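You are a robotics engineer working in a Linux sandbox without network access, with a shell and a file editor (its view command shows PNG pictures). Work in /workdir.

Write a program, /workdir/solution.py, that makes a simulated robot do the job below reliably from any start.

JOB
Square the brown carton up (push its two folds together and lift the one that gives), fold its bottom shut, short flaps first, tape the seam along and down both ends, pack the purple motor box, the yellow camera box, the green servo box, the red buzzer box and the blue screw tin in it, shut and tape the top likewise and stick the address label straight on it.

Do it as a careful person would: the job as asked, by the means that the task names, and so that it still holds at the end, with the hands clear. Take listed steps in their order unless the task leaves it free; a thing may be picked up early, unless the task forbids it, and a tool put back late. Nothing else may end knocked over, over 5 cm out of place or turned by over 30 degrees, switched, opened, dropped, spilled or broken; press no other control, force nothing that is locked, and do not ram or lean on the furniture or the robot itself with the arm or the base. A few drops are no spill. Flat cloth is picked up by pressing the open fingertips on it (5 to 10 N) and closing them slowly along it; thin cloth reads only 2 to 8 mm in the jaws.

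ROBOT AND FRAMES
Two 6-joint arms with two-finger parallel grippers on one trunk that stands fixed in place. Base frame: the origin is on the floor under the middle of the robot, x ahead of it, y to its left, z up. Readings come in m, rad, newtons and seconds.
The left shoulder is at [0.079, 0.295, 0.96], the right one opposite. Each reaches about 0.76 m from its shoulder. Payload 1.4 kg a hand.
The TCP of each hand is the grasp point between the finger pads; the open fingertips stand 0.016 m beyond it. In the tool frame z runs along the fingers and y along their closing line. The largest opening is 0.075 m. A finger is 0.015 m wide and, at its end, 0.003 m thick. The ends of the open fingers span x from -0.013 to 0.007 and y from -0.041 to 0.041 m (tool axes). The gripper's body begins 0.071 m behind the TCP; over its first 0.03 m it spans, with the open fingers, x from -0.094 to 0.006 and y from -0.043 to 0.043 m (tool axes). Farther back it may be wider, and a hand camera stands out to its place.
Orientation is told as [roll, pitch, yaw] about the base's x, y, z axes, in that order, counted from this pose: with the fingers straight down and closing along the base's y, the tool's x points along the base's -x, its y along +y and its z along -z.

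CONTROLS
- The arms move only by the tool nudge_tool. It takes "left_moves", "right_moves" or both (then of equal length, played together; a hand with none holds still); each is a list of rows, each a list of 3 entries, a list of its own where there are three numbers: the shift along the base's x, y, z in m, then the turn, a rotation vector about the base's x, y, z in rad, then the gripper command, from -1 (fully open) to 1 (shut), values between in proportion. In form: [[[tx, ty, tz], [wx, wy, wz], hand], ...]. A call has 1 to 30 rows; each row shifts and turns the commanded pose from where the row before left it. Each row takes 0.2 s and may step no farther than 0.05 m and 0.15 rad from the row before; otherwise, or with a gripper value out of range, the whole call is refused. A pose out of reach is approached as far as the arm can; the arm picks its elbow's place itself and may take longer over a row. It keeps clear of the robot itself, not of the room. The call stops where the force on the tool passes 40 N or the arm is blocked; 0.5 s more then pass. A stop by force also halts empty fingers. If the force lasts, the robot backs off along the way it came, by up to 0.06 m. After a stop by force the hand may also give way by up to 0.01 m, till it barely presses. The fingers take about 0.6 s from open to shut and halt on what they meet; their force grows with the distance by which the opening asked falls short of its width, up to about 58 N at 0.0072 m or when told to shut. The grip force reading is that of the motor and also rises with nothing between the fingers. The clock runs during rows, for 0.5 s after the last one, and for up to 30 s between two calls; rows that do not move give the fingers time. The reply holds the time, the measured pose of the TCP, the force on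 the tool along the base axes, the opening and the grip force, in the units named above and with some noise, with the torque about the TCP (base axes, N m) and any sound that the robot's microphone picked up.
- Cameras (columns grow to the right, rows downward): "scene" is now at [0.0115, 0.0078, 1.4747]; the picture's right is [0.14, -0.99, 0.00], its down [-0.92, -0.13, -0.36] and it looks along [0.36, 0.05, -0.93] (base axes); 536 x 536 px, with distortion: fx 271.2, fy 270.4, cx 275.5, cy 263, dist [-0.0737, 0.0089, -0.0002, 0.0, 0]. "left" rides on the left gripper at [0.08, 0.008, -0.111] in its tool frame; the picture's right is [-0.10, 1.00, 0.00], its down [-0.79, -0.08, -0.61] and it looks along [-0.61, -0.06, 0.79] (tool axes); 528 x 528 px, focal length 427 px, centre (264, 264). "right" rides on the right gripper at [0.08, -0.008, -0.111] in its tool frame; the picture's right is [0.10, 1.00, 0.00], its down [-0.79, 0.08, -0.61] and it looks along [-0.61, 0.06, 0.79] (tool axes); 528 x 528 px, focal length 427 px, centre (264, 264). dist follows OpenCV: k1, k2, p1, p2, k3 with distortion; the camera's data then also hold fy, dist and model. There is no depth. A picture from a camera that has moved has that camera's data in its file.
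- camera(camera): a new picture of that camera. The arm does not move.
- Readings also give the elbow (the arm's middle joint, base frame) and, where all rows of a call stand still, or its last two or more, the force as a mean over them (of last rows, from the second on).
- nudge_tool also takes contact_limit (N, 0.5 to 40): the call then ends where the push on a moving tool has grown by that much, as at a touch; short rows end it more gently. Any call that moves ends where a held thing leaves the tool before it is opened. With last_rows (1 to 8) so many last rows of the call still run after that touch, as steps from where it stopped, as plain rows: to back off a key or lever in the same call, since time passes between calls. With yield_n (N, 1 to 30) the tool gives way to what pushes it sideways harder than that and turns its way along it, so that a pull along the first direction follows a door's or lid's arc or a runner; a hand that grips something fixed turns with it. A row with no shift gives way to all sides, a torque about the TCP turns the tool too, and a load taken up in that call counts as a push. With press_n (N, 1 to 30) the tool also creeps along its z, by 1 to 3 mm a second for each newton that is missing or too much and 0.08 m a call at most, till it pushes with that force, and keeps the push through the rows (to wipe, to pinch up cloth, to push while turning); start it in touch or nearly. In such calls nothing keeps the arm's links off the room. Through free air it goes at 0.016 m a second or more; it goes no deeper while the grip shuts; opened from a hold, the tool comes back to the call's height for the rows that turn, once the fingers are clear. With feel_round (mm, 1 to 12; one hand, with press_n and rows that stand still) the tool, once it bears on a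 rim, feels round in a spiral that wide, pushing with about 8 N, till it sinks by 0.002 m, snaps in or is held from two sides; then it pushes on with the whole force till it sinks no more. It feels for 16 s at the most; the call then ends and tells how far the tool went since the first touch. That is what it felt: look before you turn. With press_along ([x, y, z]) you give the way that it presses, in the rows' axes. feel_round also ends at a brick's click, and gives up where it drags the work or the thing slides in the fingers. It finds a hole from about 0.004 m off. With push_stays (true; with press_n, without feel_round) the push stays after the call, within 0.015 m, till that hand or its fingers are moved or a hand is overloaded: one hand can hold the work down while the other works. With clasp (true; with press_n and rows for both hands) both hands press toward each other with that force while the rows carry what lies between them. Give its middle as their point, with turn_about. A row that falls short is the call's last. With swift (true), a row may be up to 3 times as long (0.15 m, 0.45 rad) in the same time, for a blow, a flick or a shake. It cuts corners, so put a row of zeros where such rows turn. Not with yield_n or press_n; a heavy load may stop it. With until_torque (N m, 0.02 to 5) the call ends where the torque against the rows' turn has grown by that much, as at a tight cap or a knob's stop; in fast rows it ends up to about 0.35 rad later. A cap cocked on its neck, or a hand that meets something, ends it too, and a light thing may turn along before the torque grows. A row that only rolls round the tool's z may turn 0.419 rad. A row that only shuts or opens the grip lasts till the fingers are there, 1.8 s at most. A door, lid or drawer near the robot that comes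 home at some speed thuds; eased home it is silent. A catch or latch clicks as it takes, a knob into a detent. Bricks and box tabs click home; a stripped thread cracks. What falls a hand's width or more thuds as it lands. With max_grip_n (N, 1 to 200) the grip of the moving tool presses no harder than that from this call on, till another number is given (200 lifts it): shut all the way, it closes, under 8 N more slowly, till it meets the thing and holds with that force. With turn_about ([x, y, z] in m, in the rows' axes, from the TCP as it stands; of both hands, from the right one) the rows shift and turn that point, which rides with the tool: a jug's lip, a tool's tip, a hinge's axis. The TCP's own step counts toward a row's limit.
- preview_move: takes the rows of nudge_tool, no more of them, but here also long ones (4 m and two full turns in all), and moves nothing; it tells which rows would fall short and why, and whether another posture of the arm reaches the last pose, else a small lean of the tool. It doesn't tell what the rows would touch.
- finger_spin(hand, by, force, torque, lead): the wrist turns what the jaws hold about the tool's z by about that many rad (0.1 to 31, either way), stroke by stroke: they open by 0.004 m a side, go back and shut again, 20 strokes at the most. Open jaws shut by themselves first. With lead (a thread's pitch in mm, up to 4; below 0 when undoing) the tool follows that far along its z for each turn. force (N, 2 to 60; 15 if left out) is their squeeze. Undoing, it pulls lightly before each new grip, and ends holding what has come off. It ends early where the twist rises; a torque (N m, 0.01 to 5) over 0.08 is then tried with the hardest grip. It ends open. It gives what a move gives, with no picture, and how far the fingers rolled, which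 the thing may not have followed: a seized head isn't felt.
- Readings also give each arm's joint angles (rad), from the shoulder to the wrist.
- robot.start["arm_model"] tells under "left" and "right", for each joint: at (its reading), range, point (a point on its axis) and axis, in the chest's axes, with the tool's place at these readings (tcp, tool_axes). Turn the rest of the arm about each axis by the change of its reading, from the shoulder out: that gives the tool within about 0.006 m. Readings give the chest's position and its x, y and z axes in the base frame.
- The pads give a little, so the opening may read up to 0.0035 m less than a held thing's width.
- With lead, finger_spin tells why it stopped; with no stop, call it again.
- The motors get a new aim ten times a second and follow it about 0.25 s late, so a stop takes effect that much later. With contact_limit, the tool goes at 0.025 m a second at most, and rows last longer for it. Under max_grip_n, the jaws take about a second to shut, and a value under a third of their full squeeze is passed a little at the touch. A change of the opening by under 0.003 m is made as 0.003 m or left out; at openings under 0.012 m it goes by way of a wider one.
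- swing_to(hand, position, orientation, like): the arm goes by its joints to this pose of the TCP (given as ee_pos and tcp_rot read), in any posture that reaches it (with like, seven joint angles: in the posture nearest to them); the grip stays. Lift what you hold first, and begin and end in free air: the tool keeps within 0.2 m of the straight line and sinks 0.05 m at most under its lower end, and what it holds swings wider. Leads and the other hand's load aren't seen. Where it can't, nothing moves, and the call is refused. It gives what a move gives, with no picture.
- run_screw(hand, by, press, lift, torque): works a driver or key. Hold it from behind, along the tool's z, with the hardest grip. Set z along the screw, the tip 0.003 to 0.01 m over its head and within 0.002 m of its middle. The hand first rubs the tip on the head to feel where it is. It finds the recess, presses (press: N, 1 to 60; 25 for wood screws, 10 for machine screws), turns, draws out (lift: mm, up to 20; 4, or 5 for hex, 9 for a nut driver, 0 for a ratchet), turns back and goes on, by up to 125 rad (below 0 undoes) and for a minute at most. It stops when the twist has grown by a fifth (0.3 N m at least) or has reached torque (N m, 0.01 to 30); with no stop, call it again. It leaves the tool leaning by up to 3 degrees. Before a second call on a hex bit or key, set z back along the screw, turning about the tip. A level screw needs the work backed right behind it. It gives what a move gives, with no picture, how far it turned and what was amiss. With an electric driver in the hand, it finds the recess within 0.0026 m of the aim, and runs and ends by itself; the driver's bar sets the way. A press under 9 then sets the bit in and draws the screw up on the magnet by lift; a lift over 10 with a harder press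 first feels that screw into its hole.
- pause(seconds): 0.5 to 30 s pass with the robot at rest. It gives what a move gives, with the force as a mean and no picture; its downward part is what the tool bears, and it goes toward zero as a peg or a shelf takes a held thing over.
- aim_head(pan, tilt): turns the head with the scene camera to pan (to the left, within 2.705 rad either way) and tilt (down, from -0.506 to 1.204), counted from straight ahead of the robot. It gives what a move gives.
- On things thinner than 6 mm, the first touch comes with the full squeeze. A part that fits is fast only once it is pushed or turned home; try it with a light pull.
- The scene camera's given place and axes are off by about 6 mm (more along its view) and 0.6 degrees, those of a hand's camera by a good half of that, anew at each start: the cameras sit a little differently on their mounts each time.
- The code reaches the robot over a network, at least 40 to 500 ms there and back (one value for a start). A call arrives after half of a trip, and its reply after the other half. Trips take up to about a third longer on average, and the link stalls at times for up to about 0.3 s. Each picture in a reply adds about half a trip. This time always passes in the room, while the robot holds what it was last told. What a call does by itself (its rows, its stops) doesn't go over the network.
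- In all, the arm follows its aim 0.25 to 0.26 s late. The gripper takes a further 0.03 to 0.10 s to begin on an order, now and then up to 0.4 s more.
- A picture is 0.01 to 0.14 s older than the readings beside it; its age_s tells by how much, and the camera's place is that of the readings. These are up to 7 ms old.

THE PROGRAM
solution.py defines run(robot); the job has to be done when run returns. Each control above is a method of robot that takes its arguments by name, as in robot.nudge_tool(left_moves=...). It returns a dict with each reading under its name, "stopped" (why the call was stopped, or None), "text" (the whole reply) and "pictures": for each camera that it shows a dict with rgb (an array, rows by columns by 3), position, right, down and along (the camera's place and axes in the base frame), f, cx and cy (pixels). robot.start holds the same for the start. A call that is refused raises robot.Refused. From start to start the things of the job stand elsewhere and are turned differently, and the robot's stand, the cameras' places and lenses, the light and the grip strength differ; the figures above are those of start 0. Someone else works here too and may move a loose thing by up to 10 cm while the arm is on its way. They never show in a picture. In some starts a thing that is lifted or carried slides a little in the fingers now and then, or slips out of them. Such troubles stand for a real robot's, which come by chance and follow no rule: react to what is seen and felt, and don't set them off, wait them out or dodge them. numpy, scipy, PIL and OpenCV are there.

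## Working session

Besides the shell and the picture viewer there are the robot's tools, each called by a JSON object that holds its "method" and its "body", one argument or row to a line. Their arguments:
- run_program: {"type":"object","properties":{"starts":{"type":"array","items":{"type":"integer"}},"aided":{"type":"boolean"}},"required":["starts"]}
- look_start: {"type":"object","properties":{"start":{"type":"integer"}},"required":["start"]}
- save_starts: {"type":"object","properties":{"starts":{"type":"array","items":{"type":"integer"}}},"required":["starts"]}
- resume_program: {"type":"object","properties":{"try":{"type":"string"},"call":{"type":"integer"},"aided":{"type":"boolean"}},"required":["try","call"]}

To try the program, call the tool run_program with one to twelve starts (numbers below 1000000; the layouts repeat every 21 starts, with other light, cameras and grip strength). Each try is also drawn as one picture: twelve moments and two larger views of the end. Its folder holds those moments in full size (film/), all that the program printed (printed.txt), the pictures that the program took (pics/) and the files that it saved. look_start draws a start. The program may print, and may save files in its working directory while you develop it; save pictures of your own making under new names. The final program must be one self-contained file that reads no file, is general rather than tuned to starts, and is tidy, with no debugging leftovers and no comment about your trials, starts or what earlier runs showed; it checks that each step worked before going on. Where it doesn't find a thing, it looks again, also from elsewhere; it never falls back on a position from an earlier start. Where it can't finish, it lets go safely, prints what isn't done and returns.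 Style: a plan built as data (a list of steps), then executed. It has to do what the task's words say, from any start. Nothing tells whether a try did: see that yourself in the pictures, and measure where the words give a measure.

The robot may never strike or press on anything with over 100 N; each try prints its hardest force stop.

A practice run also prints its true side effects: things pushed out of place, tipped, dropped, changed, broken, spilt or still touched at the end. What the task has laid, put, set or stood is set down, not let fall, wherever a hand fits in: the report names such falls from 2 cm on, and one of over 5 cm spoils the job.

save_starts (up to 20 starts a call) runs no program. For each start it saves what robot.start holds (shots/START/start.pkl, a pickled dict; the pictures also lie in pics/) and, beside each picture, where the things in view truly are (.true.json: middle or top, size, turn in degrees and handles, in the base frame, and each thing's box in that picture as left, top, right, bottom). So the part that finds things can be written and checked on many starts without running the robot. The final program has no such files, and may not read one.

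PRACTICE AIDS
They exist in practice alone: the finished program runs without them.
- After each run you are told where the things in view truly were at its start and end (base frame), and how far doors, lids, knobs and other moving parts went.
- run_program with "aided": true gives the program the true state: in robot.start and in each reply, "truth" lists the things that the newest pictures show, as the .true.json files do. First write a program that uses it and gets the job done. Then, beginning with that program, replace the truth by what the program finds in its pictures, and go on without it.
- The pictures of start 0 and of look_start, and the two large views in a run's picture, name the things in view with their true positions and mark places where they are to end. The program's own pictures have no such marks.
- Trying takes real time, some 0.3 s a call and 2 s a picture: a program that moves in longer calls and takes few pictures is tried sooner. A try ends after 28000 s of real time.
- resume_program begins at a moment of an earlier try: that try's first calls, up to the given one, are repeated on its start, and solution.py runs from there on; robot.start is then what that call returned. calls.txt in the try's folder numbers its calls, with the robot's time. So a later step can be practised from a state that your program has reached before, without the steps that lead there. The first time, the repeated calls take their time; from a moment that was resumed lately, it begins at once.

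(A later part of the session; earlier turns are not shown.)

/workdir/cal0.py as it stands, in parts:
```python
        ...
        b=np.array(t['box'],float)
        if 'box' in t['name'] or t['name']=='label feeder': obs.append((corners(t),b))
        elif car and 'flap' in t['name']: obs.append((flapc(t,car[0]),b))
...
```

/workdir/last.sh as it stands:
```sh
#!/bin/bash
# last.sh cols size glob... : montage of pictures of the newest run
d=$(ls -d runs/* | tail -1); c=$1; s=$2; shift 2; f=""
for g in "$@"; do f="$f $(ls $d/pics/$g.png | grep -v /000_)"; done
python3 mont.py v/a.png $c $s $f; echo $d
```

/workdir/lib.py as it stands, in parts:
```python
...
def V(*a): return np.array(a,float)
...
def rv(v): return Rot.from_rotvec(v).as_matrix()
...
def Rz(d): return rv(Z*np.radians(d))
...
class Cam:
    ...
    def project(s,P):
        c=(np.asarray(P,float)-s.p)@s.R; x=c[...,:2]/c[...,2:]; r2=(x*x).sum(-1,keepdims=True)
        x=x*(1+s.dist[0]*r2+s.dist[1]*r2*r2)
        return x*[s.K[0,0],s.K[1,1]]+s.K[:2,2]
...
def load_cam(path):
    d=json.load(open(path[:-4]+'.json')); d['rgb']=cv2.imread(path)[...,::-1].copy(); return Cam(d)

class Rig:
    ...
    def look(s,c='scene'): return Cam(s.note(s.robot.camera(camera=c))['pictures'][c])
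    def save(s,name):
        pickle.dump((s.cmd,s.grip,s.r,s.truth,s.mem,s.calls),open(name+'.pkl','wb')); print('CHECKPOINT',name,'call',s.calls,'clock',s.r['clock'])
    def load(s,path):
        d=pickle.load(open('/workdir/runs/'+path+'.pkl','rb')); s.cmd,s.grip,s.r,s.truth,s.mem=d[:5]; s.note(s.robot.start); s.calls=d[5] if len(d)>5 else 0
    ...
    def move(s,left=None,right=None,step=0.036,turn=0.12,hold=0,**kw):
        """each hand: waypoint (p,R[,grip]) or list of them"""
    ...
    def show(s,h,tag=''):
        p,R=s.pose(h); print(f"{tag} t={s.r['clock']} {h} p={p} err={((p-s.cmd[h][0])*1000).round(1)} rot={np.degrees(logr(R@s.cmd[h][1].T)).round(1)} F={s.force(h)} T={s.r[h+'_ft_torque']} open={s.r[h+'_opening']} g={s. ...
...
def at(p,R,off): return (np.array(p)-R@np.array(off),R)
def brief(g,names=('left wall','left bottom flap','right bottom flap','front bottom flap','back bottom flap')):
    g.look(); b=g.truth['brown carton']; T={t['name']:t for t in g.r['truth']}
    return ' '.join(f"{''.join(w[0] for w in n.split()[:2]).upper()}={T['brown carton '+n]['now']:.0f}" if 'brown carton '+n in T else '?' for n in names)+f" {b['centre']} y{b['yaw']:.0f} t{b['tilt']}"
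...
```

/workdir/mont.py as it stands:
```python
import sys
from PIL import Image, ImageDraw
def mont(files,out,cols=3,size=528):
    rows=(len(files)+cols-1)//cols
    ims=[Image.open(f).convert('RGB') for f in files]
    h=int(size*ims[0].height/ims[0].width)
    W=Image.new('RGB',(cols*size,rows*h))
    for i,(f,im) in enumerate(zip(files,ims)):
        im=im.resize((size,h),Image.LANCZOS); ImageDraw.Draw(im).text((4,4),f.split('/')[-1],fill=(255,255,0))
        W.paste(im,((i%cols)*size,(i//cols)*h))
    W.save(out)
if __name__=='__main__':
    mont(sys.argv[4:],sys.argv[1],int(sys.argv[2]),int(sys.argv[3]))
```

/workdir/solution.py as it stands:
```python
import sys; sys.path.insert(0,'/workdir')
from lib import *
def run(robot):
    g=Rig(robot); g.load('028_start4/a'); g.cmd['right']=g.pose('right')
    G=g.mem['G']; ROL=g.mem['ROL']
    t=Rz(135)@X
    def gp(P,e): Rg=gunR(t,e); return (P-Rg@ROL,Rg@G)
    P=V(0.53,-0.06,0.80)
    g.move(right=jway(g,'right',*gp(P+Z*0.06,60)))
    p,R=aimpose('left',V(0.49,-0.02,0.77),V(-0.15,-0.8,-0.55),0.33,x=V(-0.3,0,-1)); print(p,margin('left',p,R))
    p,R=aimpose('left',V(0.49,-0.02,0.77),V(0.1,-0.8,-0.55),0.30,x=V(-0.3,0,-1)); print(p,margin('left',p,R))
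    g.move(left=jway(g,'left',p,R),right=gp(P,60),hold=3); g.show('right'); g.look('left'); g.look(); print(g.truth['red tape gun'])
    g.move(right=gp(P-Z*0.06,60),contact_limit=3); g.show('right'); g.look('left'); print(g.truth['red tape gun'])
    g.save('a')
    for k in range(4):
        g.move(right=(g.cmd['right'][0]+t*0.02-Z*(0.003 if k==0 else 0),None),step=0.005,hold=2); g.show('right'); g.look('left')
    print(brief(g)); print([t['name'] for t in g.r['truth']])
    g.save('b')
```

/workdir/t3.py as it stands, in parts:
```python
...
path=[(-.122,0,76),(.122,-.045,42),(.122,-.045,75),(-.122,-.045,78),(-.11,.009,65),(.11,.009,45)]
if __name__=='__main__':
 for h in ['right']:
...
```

View /workdir/start0/pics/000_scene.png

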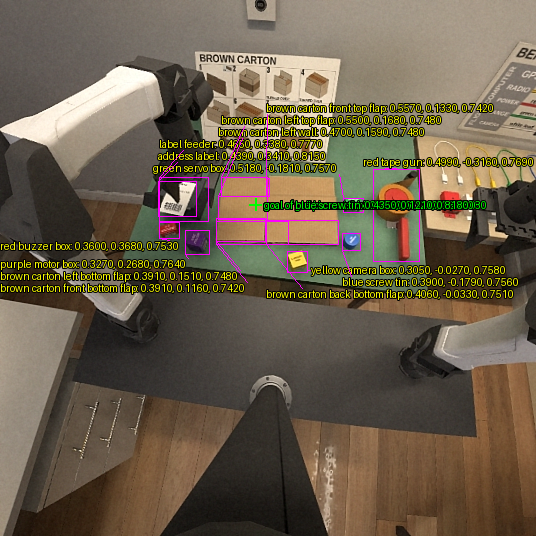

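```bash
cd /workdir && cat runs/029_start4/printed.txt | cut -c1-260; tail -22 runs/029_start4/calls.txt | cut -c1-120; cat runs/028_start4/solution.py
```

```text
[0.523  0.1287 0.891 ] -9
[0.479  0.1065 0.8748] 0.45109519979086876
 t=48.8 right p=[ 0.4805 -0.0022  0.9918] err=[-3.6  6.2 -1.6] rot=[-4.2  5.8 -2.7] F=[-1.1  0.  -1.8] T=[0.2, 0.26, 0.0] open=0.0217 g=53.8
{'name': 'red tape gun', 'centre': [0.508, -0.044, 0.936], 'size': [0.307, 0.125, 0.058], 'yaw': -60.0, 'tilt': 81, 'foot_top_z': [0.77, 1.103], 'handles': [[0.472, 0.009, 1.007]]}
 t=51.4 right p=[ 0.4841 -0.001   0.9619] err=[0. 0. 0.] rot=[0. 0. 0.] F=[ 1.   0.  -4.1] T=[0.06, -0.17, 0.03] open=0.0217 g=53.9
{'name': 'red tape gun', 'centre': [0.514, -0.044, 0.908], 'size': [0.307, 0.125, 0.058], 'yaw': -57.0, 'tilt': 83, 'foot_top_z': [0.743, 1.073], 'handles': [[0.475, 0.009, 0.977]]}
CHECKPOINT a call 32 clock 51.4
 t=53.5 right p=[0.4717 0.0092 0.96  ] err=[ 1.7 -3.9  1.1] rot=[-0.8 -0.  -0.6] F=[ 4.7  2.4 -0.4] T=[-0.04, -0.11, 0.1] open=0.0217 g=54.2
 t=55.5 right p=[0.4573 0.0234 0.9601] err=[ 1.5 -3.9  1.2] rot=[-1.1 -0.1 -0.5] F=[ 3.6  0.8 -1.5] T=[-0.15, -0.16, 0.05] open=0.0217 g=53.8
 t=57.4 right p=[0.4424 0.0384 0.9607] err=[ 0.7 -3.   1.8] rot=[-1.1 -0.4  0. ] F=[-1.3 -2.8 -0.7] T=[-0.15, -0.19, 0.08] open=0.0217 g=54.2
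 t=59.3 right p=[0.4278 0.0527 0.9616] err=[ 0.3 -2.9  2.7] rot=[-0.6 -0.1  0.2] F=[-2.3 -5.  -0.9] T=[-0.06, -0.17, 0.08] open=0.0217 g=53.4
LW=2 LB=0 ? FB=-0 BB=0 [0.453, 0.122, 0.742] y-90 t0
['purple motor box', 'brown carton inside', 'yellow camera box', 'green servo box', 'red buzzer box', 'blue screw tin', 'address label', 'red tape gun', 'brown carton left wall', 'brown carton left top flap', 'brown carton front top flap', 'brown carton left b
CHECKPOINT b call 41 clock 59.3
20 32.9 s nudge_tool
21 32.9 s camera
22 33.1 s camera
23 35.1 s nudge_tool
24 35.1 s camera
25 35.3 s camera
26 42.1 s nudge_tool
27 45.0 s nudge_tool
28 48.8 s nudge_tool
29 48.8 s camera
30 48.9 s camera
31 51.4 s nudge_tool
32 51.5 s camera
33 53.5 s nudge_tool
34 53.6 s camera
35 55.5 s nudge_tool
36 55.5 s camera
37 57.4 s nudge_tool
38 57.5 s camera
39 59.3 s nudge_tool
40 59.4 s camera
41 59.5 s camera
import sys; sys.path.insert(0,'/workdir')
from lib import *
from t3 import gunR,graspR
def run(robot):
    g=Rig(robot); g.load('027_start4/a')
    gp=V(-0.062,-0.016,-0.002); G=graspR(20,1)
    Rg=Rz(73); c=V(0.48,-0.325,0.769)-Rg@V(0.036,0.008,0); P=c+Rg@gp
    g.move(right=[(P+Z*0.08,Rg@G)],hold=1)
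    g.move(right=[(P+Z*0.004,Rg@G)],hold=2,step=0.015); g.show('right')
    g.hand('right',0.06); g.move(right=(P+Z*0.12,None)); g.look(); t=g.truth['red tape gun']; print(t)
    c=np.array(t['centre']); Rg=Rz(t['yaw']); G=graspR(20,-1); gp=V(-0.058,-0.016,-0.004); P=c+Rg@gp
    print(margin('right',P,Rg@G))
    g.move(right=[(P+Z*0.12,DOWN),(P+Z*0.12,Rg@G)],hold=1); g.look('right')
    g.move(right=(P,None),hold=2,step=0.02); g.show('right')
    g.hand('right',0); g.look('right')
    g.move(right=(P+Z*0.15,None),hold=3,step=0.02); g.show('right'); g.look('right'); g.look(); print(g.truth['red tape gun'])
    ROL=V(0.144,-0.053,0)-gp; g.mem.update(G=G,ROL=ROL)
    t=Rz(135)@X; Rg=gunR(t,60); p=V(0.50,0.0,0.82)-Rg@ROL
    g.move(right=(p,Rg@G),hold=3); g.show('right'); g.look('right'); g.look(); print(g.truth['red tape gun'],p-Rg@gp)
    g.save('a')
```

```bash
cd /workdir && python3 mont.py v/a.png 2 528 runs/029_start4/pics/041_left.png runs/029_start4/pics/050_left.png
```

```text
(no output)
```

View /workdir/v/a.png

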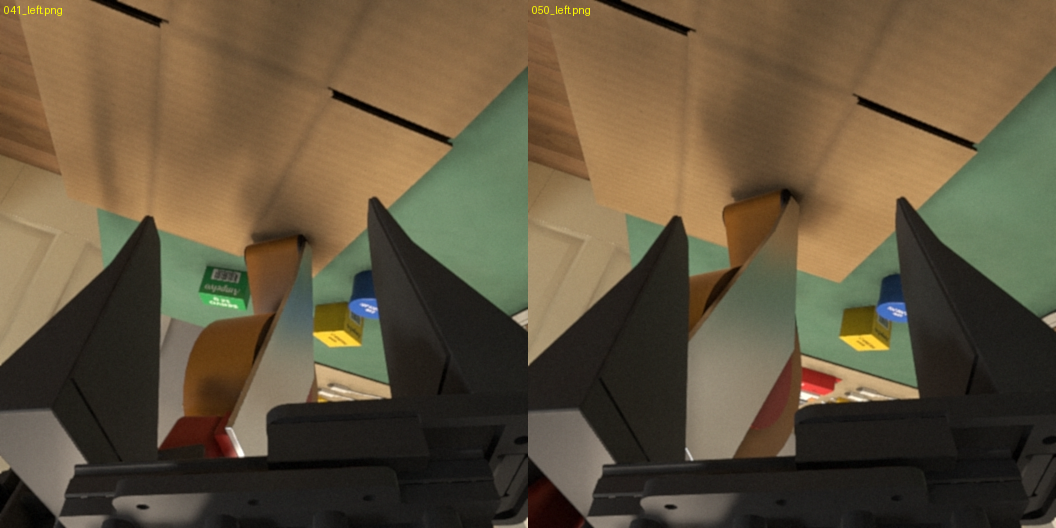

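```bash
cd /workdir && cat >> lib.py <<'EOF'
def gun_true(t):
    from scipy.optimize import least_squares
    c=np.array(t['centre']); hd=np.array(t['handles'][0])-c
    best=None
    for k in range(12):
        def f(w):
            R=rv(w); d=(np.degrees(np.arctan2(R[1,0],R[0,0]))-t['yaw']+180)%360-180
            return np.r_[(R@V(-0.094,-0.016,0)-hd)*1000,d*np.hypot(R[0,0],R[1,0]),np.degrees(np.arccos(np.clip(R[2,2],-1,1)))-t['tilt']]
        s=least_squares(f,Rot.random(random_state=k).as_rotvec())
        if best is None or s.cost<best.cost: best=s
    return c,rv(best.x)
EOF
cat > solution.py <<'EOF'
import sys; sys.path.insert(0,'/workdir')
from lib import *
def run(robot):
    g=Rig(robot); g.load('029_start4/b')
    G=g.mem['G']; ROL=g.mem['ROL']
    t=Rz(135)@X
    off=G.T@ROL
    def rol(): p,R=g.cmd['right']; return p+R@off
    def info(tag):
        g.show('right',tag); g.look('left'); c,R=gun_true(g.truth['red tape gun']); print('   roller',c+R@V(0.144,-0.053,0),'w',R[:,2],'e',np.degrees(np.arcsin(-R[2,0])).round(1), g.truth['brown carton']['centre'])
    info('0')
    P=rol(); R=rv(-t*np.radians(8))@g.cmd['right'][1]
    g.move(right=at(P,R,off),hold=2,turn=0.04); info('lev')
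    g.move(right=at(P-Z*0.006,R,off),hold=2,step=0.002); info('press')
    P=P-Z*0.006
    for k in range(2):
        P=P+t*0.025; g.move(right=at(P,R,off),hold=2,step=0.005); info('roll')
    g.look()
    g.save('a')
    for k in range(3):
        P=P+Z*0.02; g.move(right=at(P,R,off),hold=2,step=0.005); info('lift')
    print(brief(g)); print([t['name'] for t in g.r['truth'] if 'carton' not in t['name']])
EOF
```

```text
(no output)
```

{"method": "resume_program", "body": {
  "try": "029_start4",
  "call": 41,
  "aided": true
}}

```text
start 4: the program ran to its end; ended at 74 s after 17 calls; force stops 0; side effects: pc gun is still touched; picture: runs/030_start4/film.png
truly, at the start (base frame, m): brown carton middle [0.453, 0.122, 0.742], turned -90.0 degrees; purple motor box middle [0.457, 0.342, 0.764], turned 11.0 degrees; brown carton inside top [0.414, 0.122, 0.818], turned -90.0 degrees; yellow camera box middle [0.638, -0.199, 0.758], turned -35.0 degrees; green servo box middle [0.503, -0.2, 0.757], turned -158.0 degrees; red buzzer box middle [0.374, 0.324, 0.753], turned 97.0 degrees; blue screw tin middle [0.631, -0.108, 0.756], turned -2.0 degrees; address label middle [0.608, 0.371, 0.815], turned -114.0 degrees; brown carton left bottom flap middle [0.373, 0.157, 0.748], turned to 0.0 degrees (shut 90.0, open 0.0); brown carton front bottom flap middle [0.37, 0.122, 0.742], turned to 0.0 degrees (shut 90.0, open 0.0); brown carton left wall middle [0.453, 0.157, 0.748], turned to 2.0 degrees (shut 90.0, open 0.0); brown carton left top flap middle [0.533, 0.158, 0.748], turned to 0.0 degrees (shut 90.0, open 0.0); red tape gun middle [0.534, -0.318, 0.769], turned 3.0 degrees; brown carton front top flap middle [0.537, 0.122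, 0.742], turned to 0.0 degrees (shut 90.0, open 0.0); brown carton back bottom flap middle [0.37, -0.028, 0.751], turned to 0.0 degrees (shut 90.0, open 0.0); brown carton back wall middle [0.454, -0.028, 0.751], turned to 178.0 degrees (shut 90.0, open 0.0)
truly, at the end (base frame, m): purple motor box middle [0.457, 0.342, 0.764], turned 11.0 degrees; brown carton inside top [0.414, 0.122, 0.818], turned -90.0 degrees; yellow camera box middle [0.638, -0.199, 0.758], turned -35.0 degrees; green servo box middle [0.503, -0.2, 0.757], turned -158.0 degrees; red buzzer box middle [0.374, 0.324, 0.753], turned 97.0 degrees; blue screw tin middle [0.631, -0.108, 0.756], turned -2.0 degrees; address label middle [0.608, 0.371, 0.815], turned -114.0 degrees; red tape gun middle [0.408, 0.029, 0.942], turned -41.0 degrees; brown carton left wall middle [0.453, 0.157, 0.748], turned to 2.0 degrees (shut 90.0, open 0.0); brown carton left top flap middle [0.533, 0.158, 0.748], turned to 0.0 degrees (shut 90.0, open 0.0); brown carton front top flap middle [0.537, 0.122, 0.742], turned to -0.0 degrees (shut 90.0, open 0.0); brown carton left bottom flap middle [0.373, 0.157, 0.748], turned to 0.0 degrees (shut 90.0, open 0.0); brown carton front bottom flap middle [0.37, 0.122, 0.742], turned to -0.0 degrees (shut 90.0, open 0.0); brown carton back wall middle [0.454, -0.028, 0.751], turned to 178.0 degrees (shut 90.0, open 0.0); brown carton back top flap middle [0.538, -0.027, 0.751], turned to 0.4 degrees (shut 90.0, open 0.0); brown carton back bottom flap middle [0.37, -0.028, 0.751], turned to 0.0 degrees (shut 90.0, open 0.0)
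truly, parts that move: brown carton left bottom flap turns from 90 (shut) to 0 (open) degrees: 0 at the start, 0 to 0 on the way, 0 at the end; brown carton front bottom flap turns from 90 (shut) to 0 (open) degrees: 0 at the start, 0 to 0 on the way, -0 at the end; brown carton left wall turns from 90 (shut) to 0 (open) degrees: 2 at the start, 2 to 2 on the way, 2 at the end; brown carton left top flap turns from 90 (shut) to 0 (open) degrees: 0 at the start, 0 to 0 on the way, 0 at the end; brown carton front top flap turns from 90 (shut) to 0 (open) degrees: 0 at the start, 0 to 0 on the way, -0 at the end; brown carton back bottom flap turns from 90 (shut) to 0 (open) degrees: 0 at the start, 0 to 0 on the way, 0 at the end; brown carton back wall turns from 90 (shut) to 0 (open) degrees: 178 at the start, 178 to 178 on the way, 178 at the end; brown carton right bottom flap turns from 90 (shut) to 0 (open) degrees: -0 at the start, -0 to -0 on the way, 0 at the end
0 t=59.3 right p=[0.4283 0.0529 0.9637] err=[ 0.8 -2.7  4.8] rot=[-0.6 -0.4  0.2] F=[-1.5 -3.1 -0.1] T=[0.0, -0.21, 0.09] open=0.0217 g=54.0
   roller [ 0.4881 -0.0258  0.7622] w [-0.6785 -0.7312  0.0708] e 54.5 [0.453, 0.122, 0.746]
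lev t=61.4 right p=[0.4095 0.0333 0.9631] err=[ 1.  -3.3  2.4] rot=[-1.2 -0.5 -0.1] F=[ 3.3  3.7 -0.9] T=[-0.2, -0.08, 0.01] open=0.0217 g=54.1
   roller [ 0.4874 -0.026   0.7603] w [-0.6865 -0.7236 -0.0715] e 54.4 [0.453, 0.122, 0.746]
press t=63.1 right p=[0.4099 0.0332 0.9613] err=[ 1.4 -3.4  6.6] rot=[-0.9 -0.9 -0.3] F=[-0.7 -0.4  4.1] T=[-0.34, 0.02, -0.05] open=0.0217 g=53.7
   roller [ 0.4904 -0.0251  0.7607] w [-0.6917 -0.7169 -0.0873] e 54.0 [0.453, 0.122, 0.746]
roll t=65.2 right p=[0.3931 0.0504 0.9611] err=[ 2.3 -3.8  6.4] rot=[-1.4 -1.4  0.1] F=[-1.6 -5.   1.5] T=[-0.23, -0.22, 0.05] open=0.0217 g=54.3
   roller [ 0.5593 -0.0755  0.872 ] w [ 0.5533  0.8284 -0.0875] e 33.7 [0.453, 0.122, 0.746]
roll t=67.4 right p=[0.3749 0.0673 0.9621] err=[ 1.7 -4.6  7.4] rot=[-1.1 -1.4  0.1] F=[-0.2 -4.9  1.2] T=[-0.17, -0.26, 0.06] open=0.0217 g=54.1
   roller [0.4616 0.0061 0.7628] w [-0.6753 -0.7324 -0.0874] e 52.5 [0.453, 0.122, 0.746]
CHECKPOINT a call 51 clock 67.4
lift t=69.4 right p=[0.3713 0.0673 0.9679] err=[-1.9 -4.6 -6.8] rot=[-1.1  1.2 -0.1] F=[ 1.2  0.7 -7.2] T=[0.13, -0.04, 0.0] open=0.0217 g=53.8
   roller [0.4467 0.0056 0.7618] w [-0.6909 -0.721  -0.0533] e 54.9 [0.453, 0.122, 0.746]
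lift t=71.3 right p=[0.3689 0.0675 0.9808] err=[ -4.3  -4.4 -13.9] rot=[-1.6  2.8  0.1] F=[ 0.   0.4 -8.3] T=[0.23, 0.08, -0.08] open=0.0217 g=54.1
   roller [0.4376 0.0051 0.773 ] w [-0.6811 -0.732  -0.0183] e 56.0 [0.453, 0.122, 0.746]
lift t=73.3 right p=[0.3686 0.0675 1.0006] err=[ -4.6  -4.4 -14.1] rot=[-1.4  2.8  0.2] F=[ 1.5 -0.5 -8.4] T=[0.21, 0.11, -0.03] open=0.0217 g=54.1
   roller [ 0.5199 -0.0667  0.8988] w [ 0.6459  0.7632 -0.0174] e 36.6 [0.453, 0.122, 0.746]
LW=2 LB=0 ? FB=-0 BB=0 [0.453, 0.122, 0.746] y-90 t2
['purple motor box', 'yellow camera box', 'green servo box', 'red buzzer box', 'blue screw tin', 'address label', 'red tape gun']
```

```bash
cd /workdir && ./last.sh 3 450 '*left' ; ls runs/030_start4/pics
```

```text
runs/030_start4
053_scene.json
053_scene.png
054_left.json
054_left.png
056_left.json
056_left.png
058_left.json
058_left.png
061_left.json
061_left.png
063_left.json
063_left.png
064_scene.json
064_scene.png
066_left.json
066_left.png
068_left.json
068_left.png
071_left.json
071_left.png
072_scene.json
072_scene.png
```

View /workdir/v/a.png

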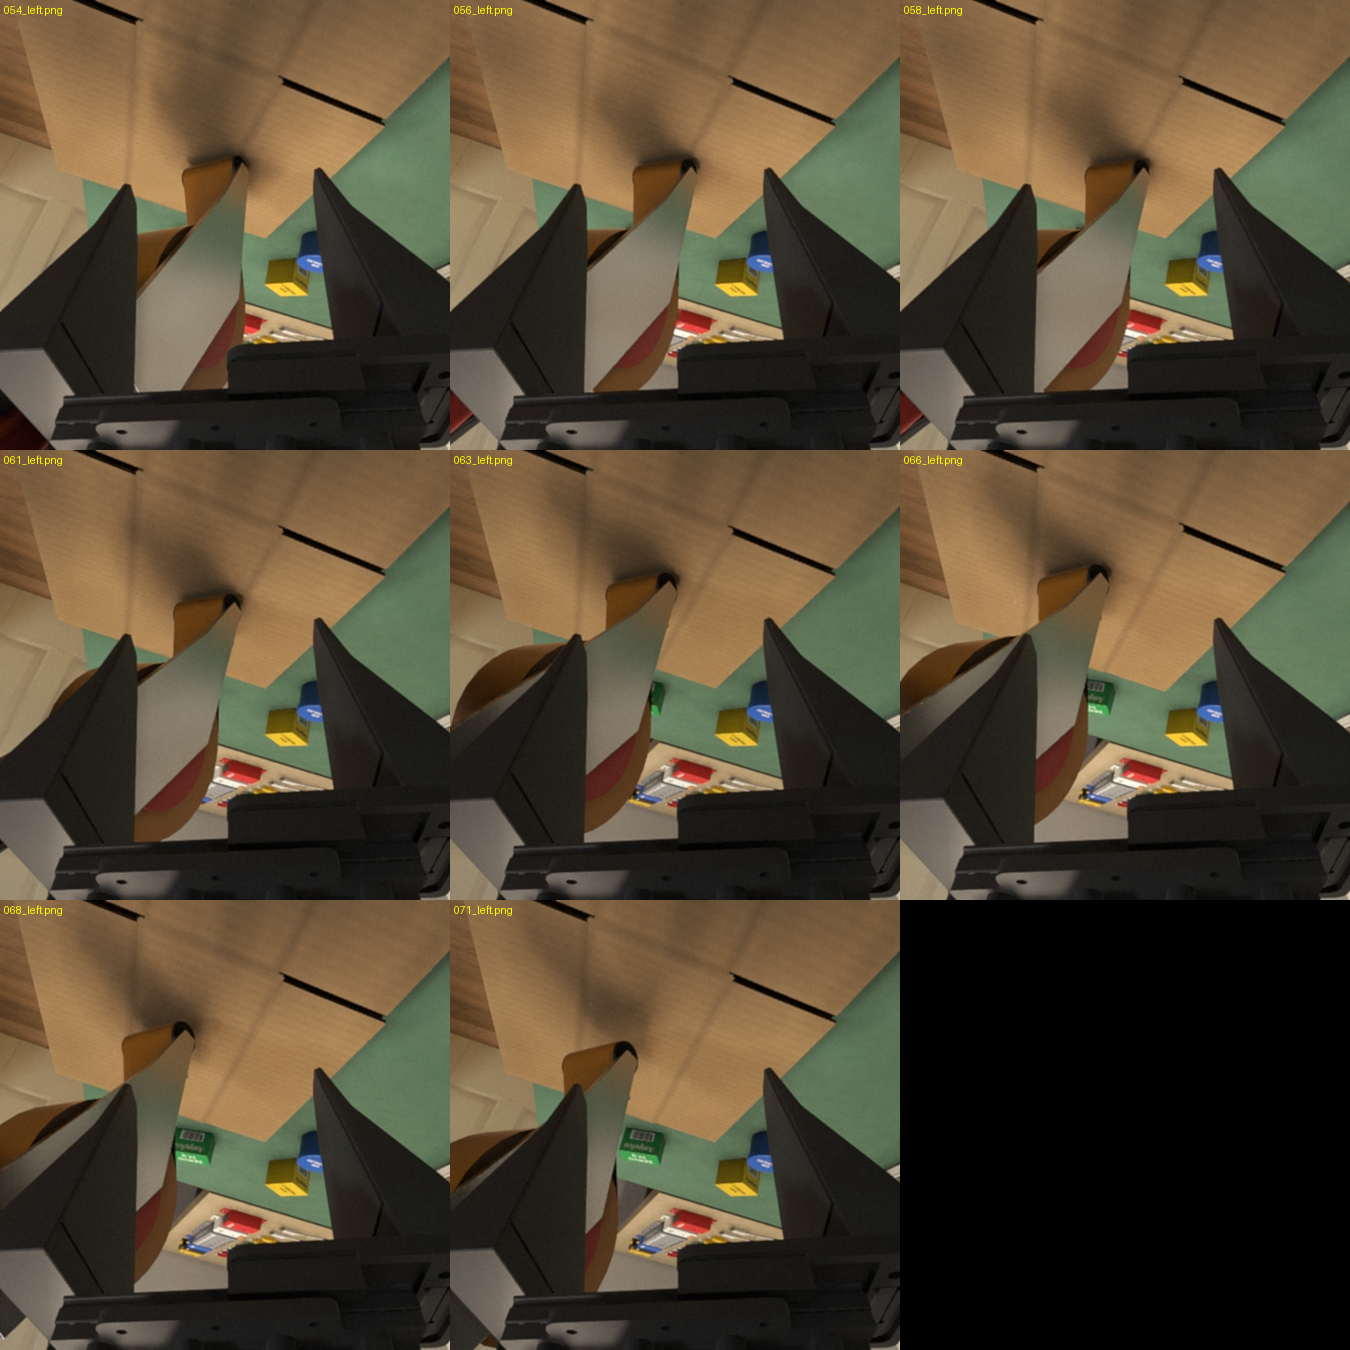

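```bash
cd /workdir && ls v runs/026_start4/pics runs/027_start4/pics runs/028_start4/pics | grep -v json | tr '\n' ' '; cat t4.py
```

```text
runs/026_start4/pics: 000_left.png 000_right.png 000_scene.png 003_right.png 007_right.png 010_right.png 014_right.png 017_right.png 021_right.png  runs/027_start4/pics: 000_left.png 000_right.png 000_scene.png 003_right.png 007_right.png 009_right.png 010_scene.png 012_left.png 015_left.png 017_left.png 020_left.png 022_left.png 023_scene.png  runs/028_start4/pics: 011_scene.png 017_scene.png 020_right.png 023_right.png 026_right.png 027_scene.png 029_right.png 030_scene.png  v: a.png b.png c.png from lib import *
def ortho(path,c,yaw,z,u0,u1,v0,v1,res=0.0004):
    cam=load_cam(path); u=np.arange(u0,u1,res); v=np.arange(v1,v0,-res); U,W=np.meshgrid(u,v)
    P=np.stack([U,W,0*U],-1)@Rz(yaw).T+V(c[0],c[1],z); uv=cam.project(P).astype(np.float32)
    im=cv2.remap(cam.rgb,uv[...,0],uv[...,1],cv2.INTER_CUBIC); im=(255*(im/255.)**0.6).astype(np.uint8)
    for k in np.arange(np.ceil(u0*50),u1*50): 
        x=int((k/50-u0)/res); cv2.line(im,(x,0),(x,8),(255,255,0)); cv2.putText(im,'%d'%(k*20),(x,20),0,0.35,(255,255,0))
    for k in np.arange(np.ceil(v0*50),v1*50): 
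        y=int((v1-k/50)/res); cv2.line(im,(0,y),(8,y),(255,255,0)); cv2.putText(im,'%d'%(k*20),(10,y),0,0.35,(255,255,0))
    return im
A=[ortho('runs/004_start0/pics/006_right.png',(0.499,-0.316),0,z,0.0,0.2,-0.1,0.08) for z in (0.796,0.743)]
A.append(ortho('runs/004_start0/pics/008_right.png',(0.499,-0.316),0,0.796,0.0,0.2,-0.1,0.08))
B=[ortho('runs/027_start4/pics/003_right.png',(0.534,-0.318),3,0.796,0.0,0.2,-0.1,0.08)]
for f in ('017','022'):
    im=cv2.imread(f'runs/027_start4/pics/{f}_left.png')[30:210,70:270,::-1]; B.append((255*(cv2.resize(im,(500,450),interpolation=cv2.INTER_CUBIC)/255.)**0.6).astype(np.uint8))
cv2.imwrite('v/a.png',np.vstack([np.hstack(A),np.hstack(B)])[...,::-1])
print([t for t in json.load(open('shots/0/pics/000_scene.true.json'))['things'] if 'gun' in t['name']])
```

```bash
cd /workdir && python3 t4.py >/dev/null; ls runs/00[1-6]*/pics | grep -v json | tr '\n' ' '
```

```text
runs/003_start0/pics: 000_left.png 000_right.png 000_scene.png 014_right.png 016_right.png 018_right.png 021_right.png 023_right.png 025_left.png 027_left.png 030_left.png 032_left.png 034_left.png 037_left.png  runs/004_start0/pics: 000_left.png 000_right.png 000_scene.png 006_right.png 008_right.png  runs/005_start20/pics: 000_left.png 000_right.png 000_scene.png 006_right.png 007_scene.png 009_right.png 010_scene.png 012_right.png 013_scene.png 015_right.png 016_left.png 018_right.png 026_left.png 034_left.png 051_right.png 059_right.png  runs/006_start8/pics: 000_left.png 000_right.png 000_scene.png 005_left.png 006_right.png 007_scene.png 012_left.png 013_right.png 016_left.png 017_right.png 018_scene.png 020_left.png 021_right.png 022_scene.png 024_scene.png 026_right.png 027_scene.png 029_scene.png 031_right.png 032_scene.png 034_scene.png 036_right.png 037_scene.png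 039_scene.png 041_right.png 042_scene.png 044_scene.png 046_right.png 047_scene.png 049_scene.png 052_scene.png 
```

View /workdir/v/a.png

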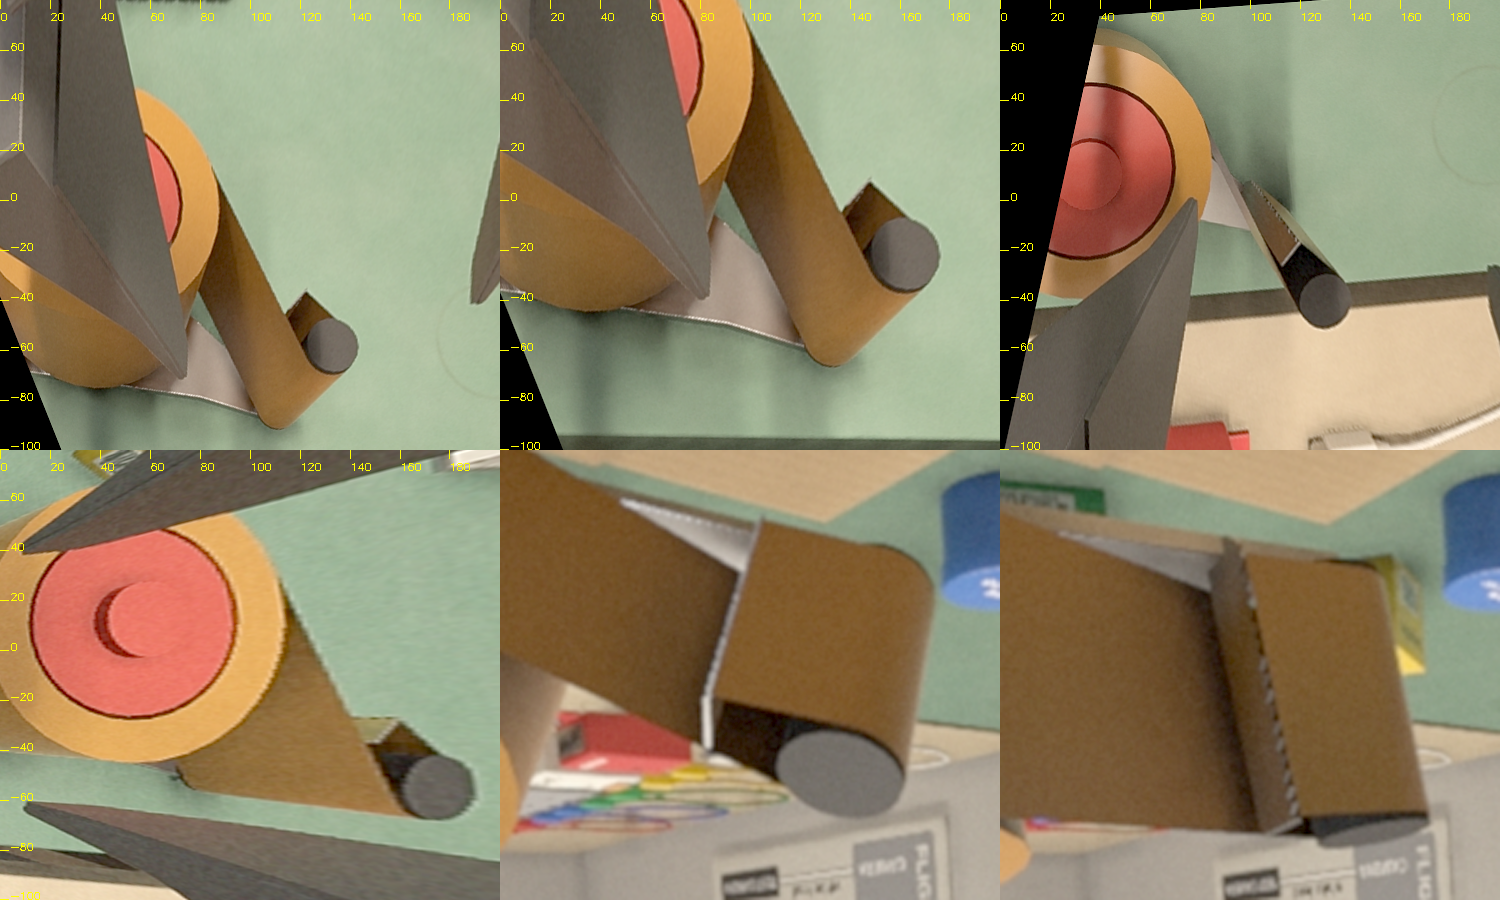

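```bash
cd /workdir && cat runs/024_start4/solution.py; cat runs/025_start4/solution.py; cat runs/025_start4/printed.txt | cut -c1-200
```

```text
import sys; sys.path.insert(0,'/workdir')
from lib import *
def run(robot):
    g=Rig(robot)
    g.note(robot.aim_head(pan=0,tilt=1.0))
    p=np.radians(35)
    RL=tool(V(np.sin(p),0,-np.cos(p)),Y)
    off=V(-0.003,0,0.016)
    RR=Rx(30)@DOWN
    R=V(0.415,-0.138-0.012,0.74)
    def tipnow():
        p,R=g.pose('left'); return p+R@off
    g.move(right=tip(R+Z*0.15,RR)+(1,),left=(None,None,1))
    g.swing('left',*at(V(0.35,0.105,0.85),RL,off))
    g.move(left=at(V(0.352,0.105,0.78),RL,off),right=tip(R+Z*0.025,RR),hold=2)
    g.move(right=(g.cmd['right'][0]-Z*0.05,None),contact_limit=3)
    g.move(left=(g.cmd['left'][0]-Z*0.05,None),contact_limit=3)
    t0=tipnow(); print(t0)
    g.move(left=[(g.cmd['left'][0]+Z*0.012,None),(g.cmd['left'][0]+V(-0.045,0,0.012),None)],step=0.01)
    want=t0+V(-0.038,0,-0.0065)
    g.move(left=at(want,RL,off),step=0.01)
    for i in range(7):
        e=want-tipnow()
        g.move(left=(g.cmd['left'][0]+e*Z*0.8+X*0.004,None)); print(tipnow(),brief(g,['left bottom flap']))
    g.look('left')
    for i in range(3):
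        g.move(left=(g.cmd['left'][0]+V(0,0,-0.003),None),hold=1)
        print(tipnow(),g.force('left'),brief(g,['left bottom flap']))
    g.look('left')
    g.save('a')
    b=g.truth['brown carton']; c=np.array(b['centre'])+Rz(b['yaw'])@V(0.11,-0.035,0); c[2]=0.7445; print(c)
    def arc(a):
        a=np.radians(a); g.move(right=tip(c+0.135*V(0,-np.cos(a),np.sin(a)),Rx(min(45,30+np.degrees(a)))@DOWN),hold=1,step=0.015)
        print(g.force('left'),g.force('right'),brief(g))
    for a in (0,10,20,35,50,65,80,95,110,125):
        arc(a)
        if a==20 and g.truth['brown carton left wall']['now']<5: return
    g.look('left');g.look('right')
    g.save('b')
    for a in (110,95,80,65,50): arc(a)
import sys; sys.path.insert(0,'/workdir')
from lib import *
def run(robot):
    g=Rig(robot); g.load('024_start4/b')
    c=V(0.4263,0.021,0.7445)
    def arc(A):
        g.move(right=[tip(c+0.13*V(0,-np.cos(np.radians(a)),np.sin(np.radians(a))),Rx(np.interp(a,[110,150],[45,25]))@DOWN) for a in A],hold=1,step=0.02)
        print(A[-1],g.force('left'),g.force('right'),brief(g,['left wall']),g.r['clock'])
    arc([133]); arc([120,105,90,75,60]); 
    arc([75,90,105,120,133]); g.note(robot.pause(seconds=10)); arc([120,105,90,75,60]); 
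    arc([75,90,105,120,135,145]); arc([135,120,105,90,75])
    g.note(robot.pause(seconds=20)); print(brief(g))
    g.save('a')
    arc([90,105,120,135,145,152]); arc([135,120,105,90,75])
    g.save('b')
133 [0.3 2.5 6.3] [-6.3 -5.6  0.9] LW=133 [0.469, 0.132, 0.742] y-90 t0 40.0
60 [-1.1  1.3  5.9] [ 5.7  2.  -1.9] LW=74 [0.469, 0.132, 0.742] y-90 t0 42.9
133 [-1.1  1.7  5.7] [-7.4 -5.2  0.8] LW=134 [0.469, 0.132, 0.742] y-90 t0 45.8
60 [-1.2  1.5  6. ] [ 5.4  1.5 -1.2] LW=90 [0.469, 0.132, 0.742] y-90 t0 59.3
145 [0.9 1.8 4.9] [ -0.6 -14.6  22. ] LW=135 [0.469, 0.136, 0.742] y-89 t0 62.6
75 [-1.1  1.3  6.6] [ 4.8  2.1 -2.2] LW=91 [0.469, 0.135, 0.742] y-89 t0 65.5
LW=91 LB=0 RB=-0 FB=-0 BB=0 [0.469, 0.135, 0.742] y-89 t0
CHECKPOINT a call 67 clock 86.2
  STOPPED stopped in row 12 (right hand): the force on the tool passed its limit at 41 N (the readings ar
152 [0.  0.6 1.9] [ 2.6 -0.6  2.3] LW=135 [0.469, 0.144, 0.743] y-89 t1 89.5
75 [-0.9  0.4  1.4] [ 6.2  2.5 -0.3] LW=92 [0.469, 0.143, 0.742] y-89 t0 92.2
CHECKPOINT b call 71 clock 92.2
```

```bash
cd /workdir && cat > lay.py <<'EOF'
from lib import *
import glob
def things(s):
    T={}
    for f in sorted(glob.glob(f'/workdir/shots/{s}/pics/*.true.json')):
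        for t in json.load(open(f))['things']: T[t['name']]=t
    return T
COL={'purple motor box':(160,40,140),'yellow camera box':(0,220,220),'green servo box':(0,150,0),'red buzzer box':(0,0,220),'blue screw tin':(220,60,0),'label feeder':(60,60,60),'address label':(200,200,200),'red tape gun':(0,100,255)}
if __name__=='__main__':
    S=380; ims=[]
    for s in range(21):
        T=things(s); im=np.full((int(0.68*S),int(1.05*S),3),255,np.uint8)
        px=lambda P:np.round(np.c_[(0.55-P[:,1])*S,(0.85-P[:,0])*S]).astype(np.int32)
        # table from ortho picture
        cam=load_cam(f'shots/{s}/pics/000_scene.png'); jj,ii=np.meshgrid(np.arange(im.shape[1]),np.arange(im.shape[0]))
        uv=cam.project(np.stack([0.85-ii/S,0.55-jj/S,0*ii+0.74],-1)).astype(np.float32)
        im=cv2.remap(cam.rgb[...,::-1],uv[...,0],uv[...,1],cv2.INTER_LINEAR); im=(255*(im/255.)**0.7).astype(np.uint8)
        def rect(c,yaw,x0,x1,y0,y1,col):
            P=np.array([[x0,y0,0],[x1,y0,0],[x1,y1,0],[x0,y1,0]])@Rz(yaw).T+c; cv2.polylines(im,[px(P)],True,col,1)
        for n,c in COL.items():
            if n in T: t=T[n]; a,b=np.array(t['size'][:2])/2; rect(np.array(t['centre']),t['yaw'],-a,a,-b,b,c)
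        t=T['brown carton']; rect(np.array(t['centre']),t['yaw'],-0.11,0.26,-0.12,0.12,(255,255,255))
        for x in (0.3,0.5,0.7):
            for y in (-0.3,0,0.3): cv2.drawMarker(im,tuple(int(v) for v in px(np.array([[x,y]]))[0]),(255,0,255),0,6)
        cv2.putText(im,str(s),(5,20),0,0.7,(0,255,255),2); ims.append(im)
    ims+=[ims[0]*0]*3
    cv2.imwrite('v/a.png',np.vstack([np.hstack(ims[i:i+4]) for i in range(0,24,4)]))
EOF
python3 lay.py
```

```text
Traceback (most recent call last):
  File "/workdir/lay.py", line 22, in <module>
    t=T['brown carton']; rect(np.array(t['centre']),t['yaw'],-0.11,0.26,-0.12,0.12,(255,255,255))
      ~^^^^^^^^^^^^^^^^
KeyError: 'brown carton'
```

View /workdir/v/a.png

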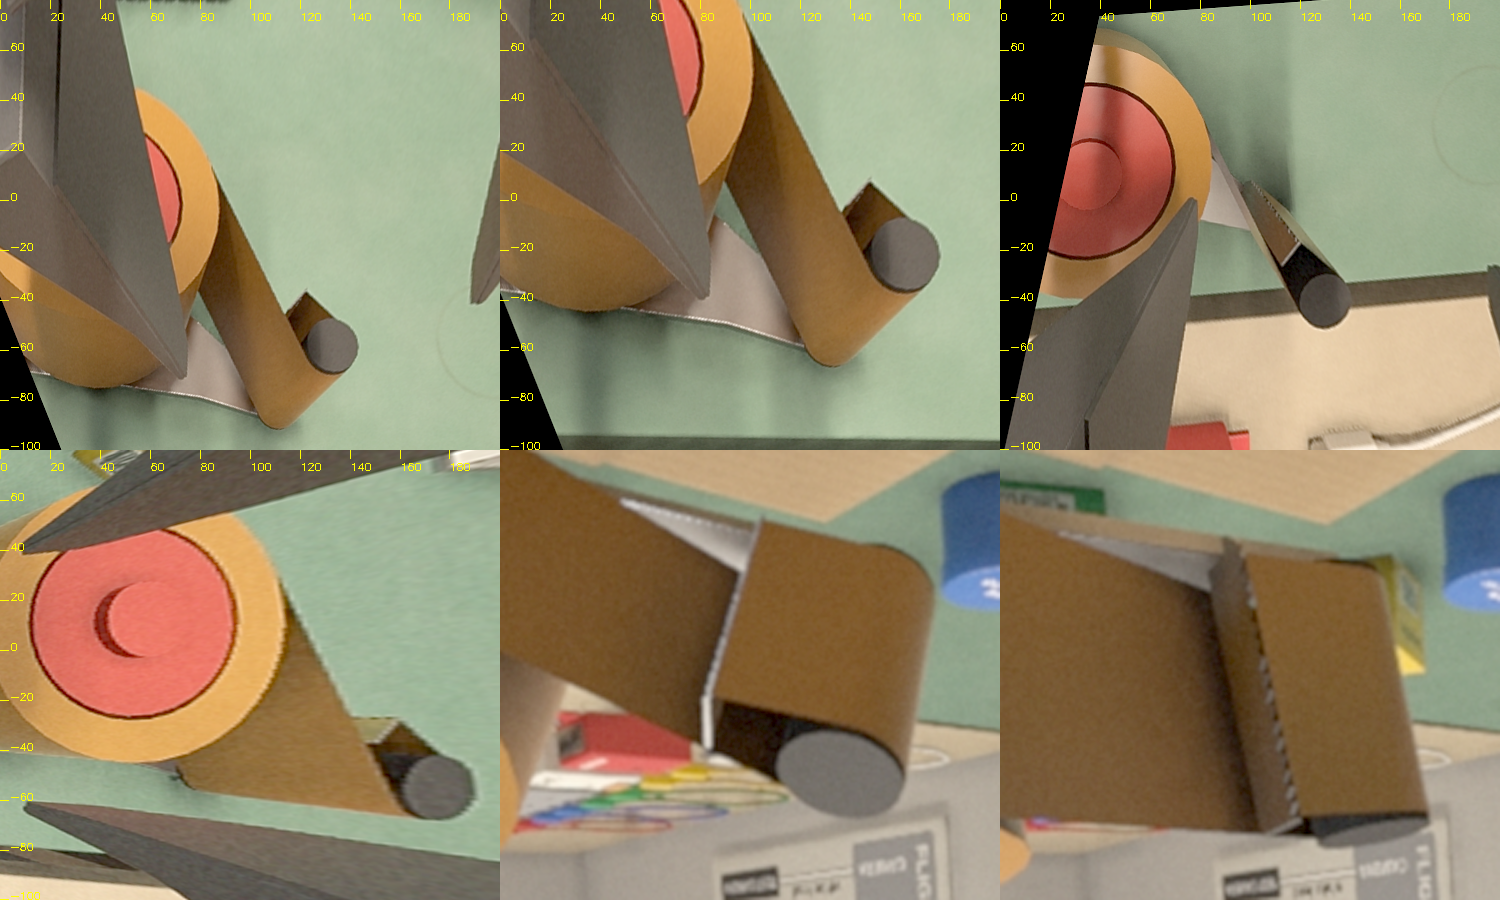

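```bash
cd /workdir && python3 - <<'EOF'
import re
s=open('lay.py').read()
s=s.replace("    return T\n","    if 'brown carton' not in T:\n        t=T['brown carton inside']; c=np.array(t['top'])+Rz(t['yaw'])@V(0,0.039,0); c[2]=0.742; T['brown carton']=dict(centre=c.tolist(),yaw=t['yaw'])\n    return T\n",1)
open('lay.py','w').write(s)
EOF
python3 lay.py
```

```text
(no output)
```

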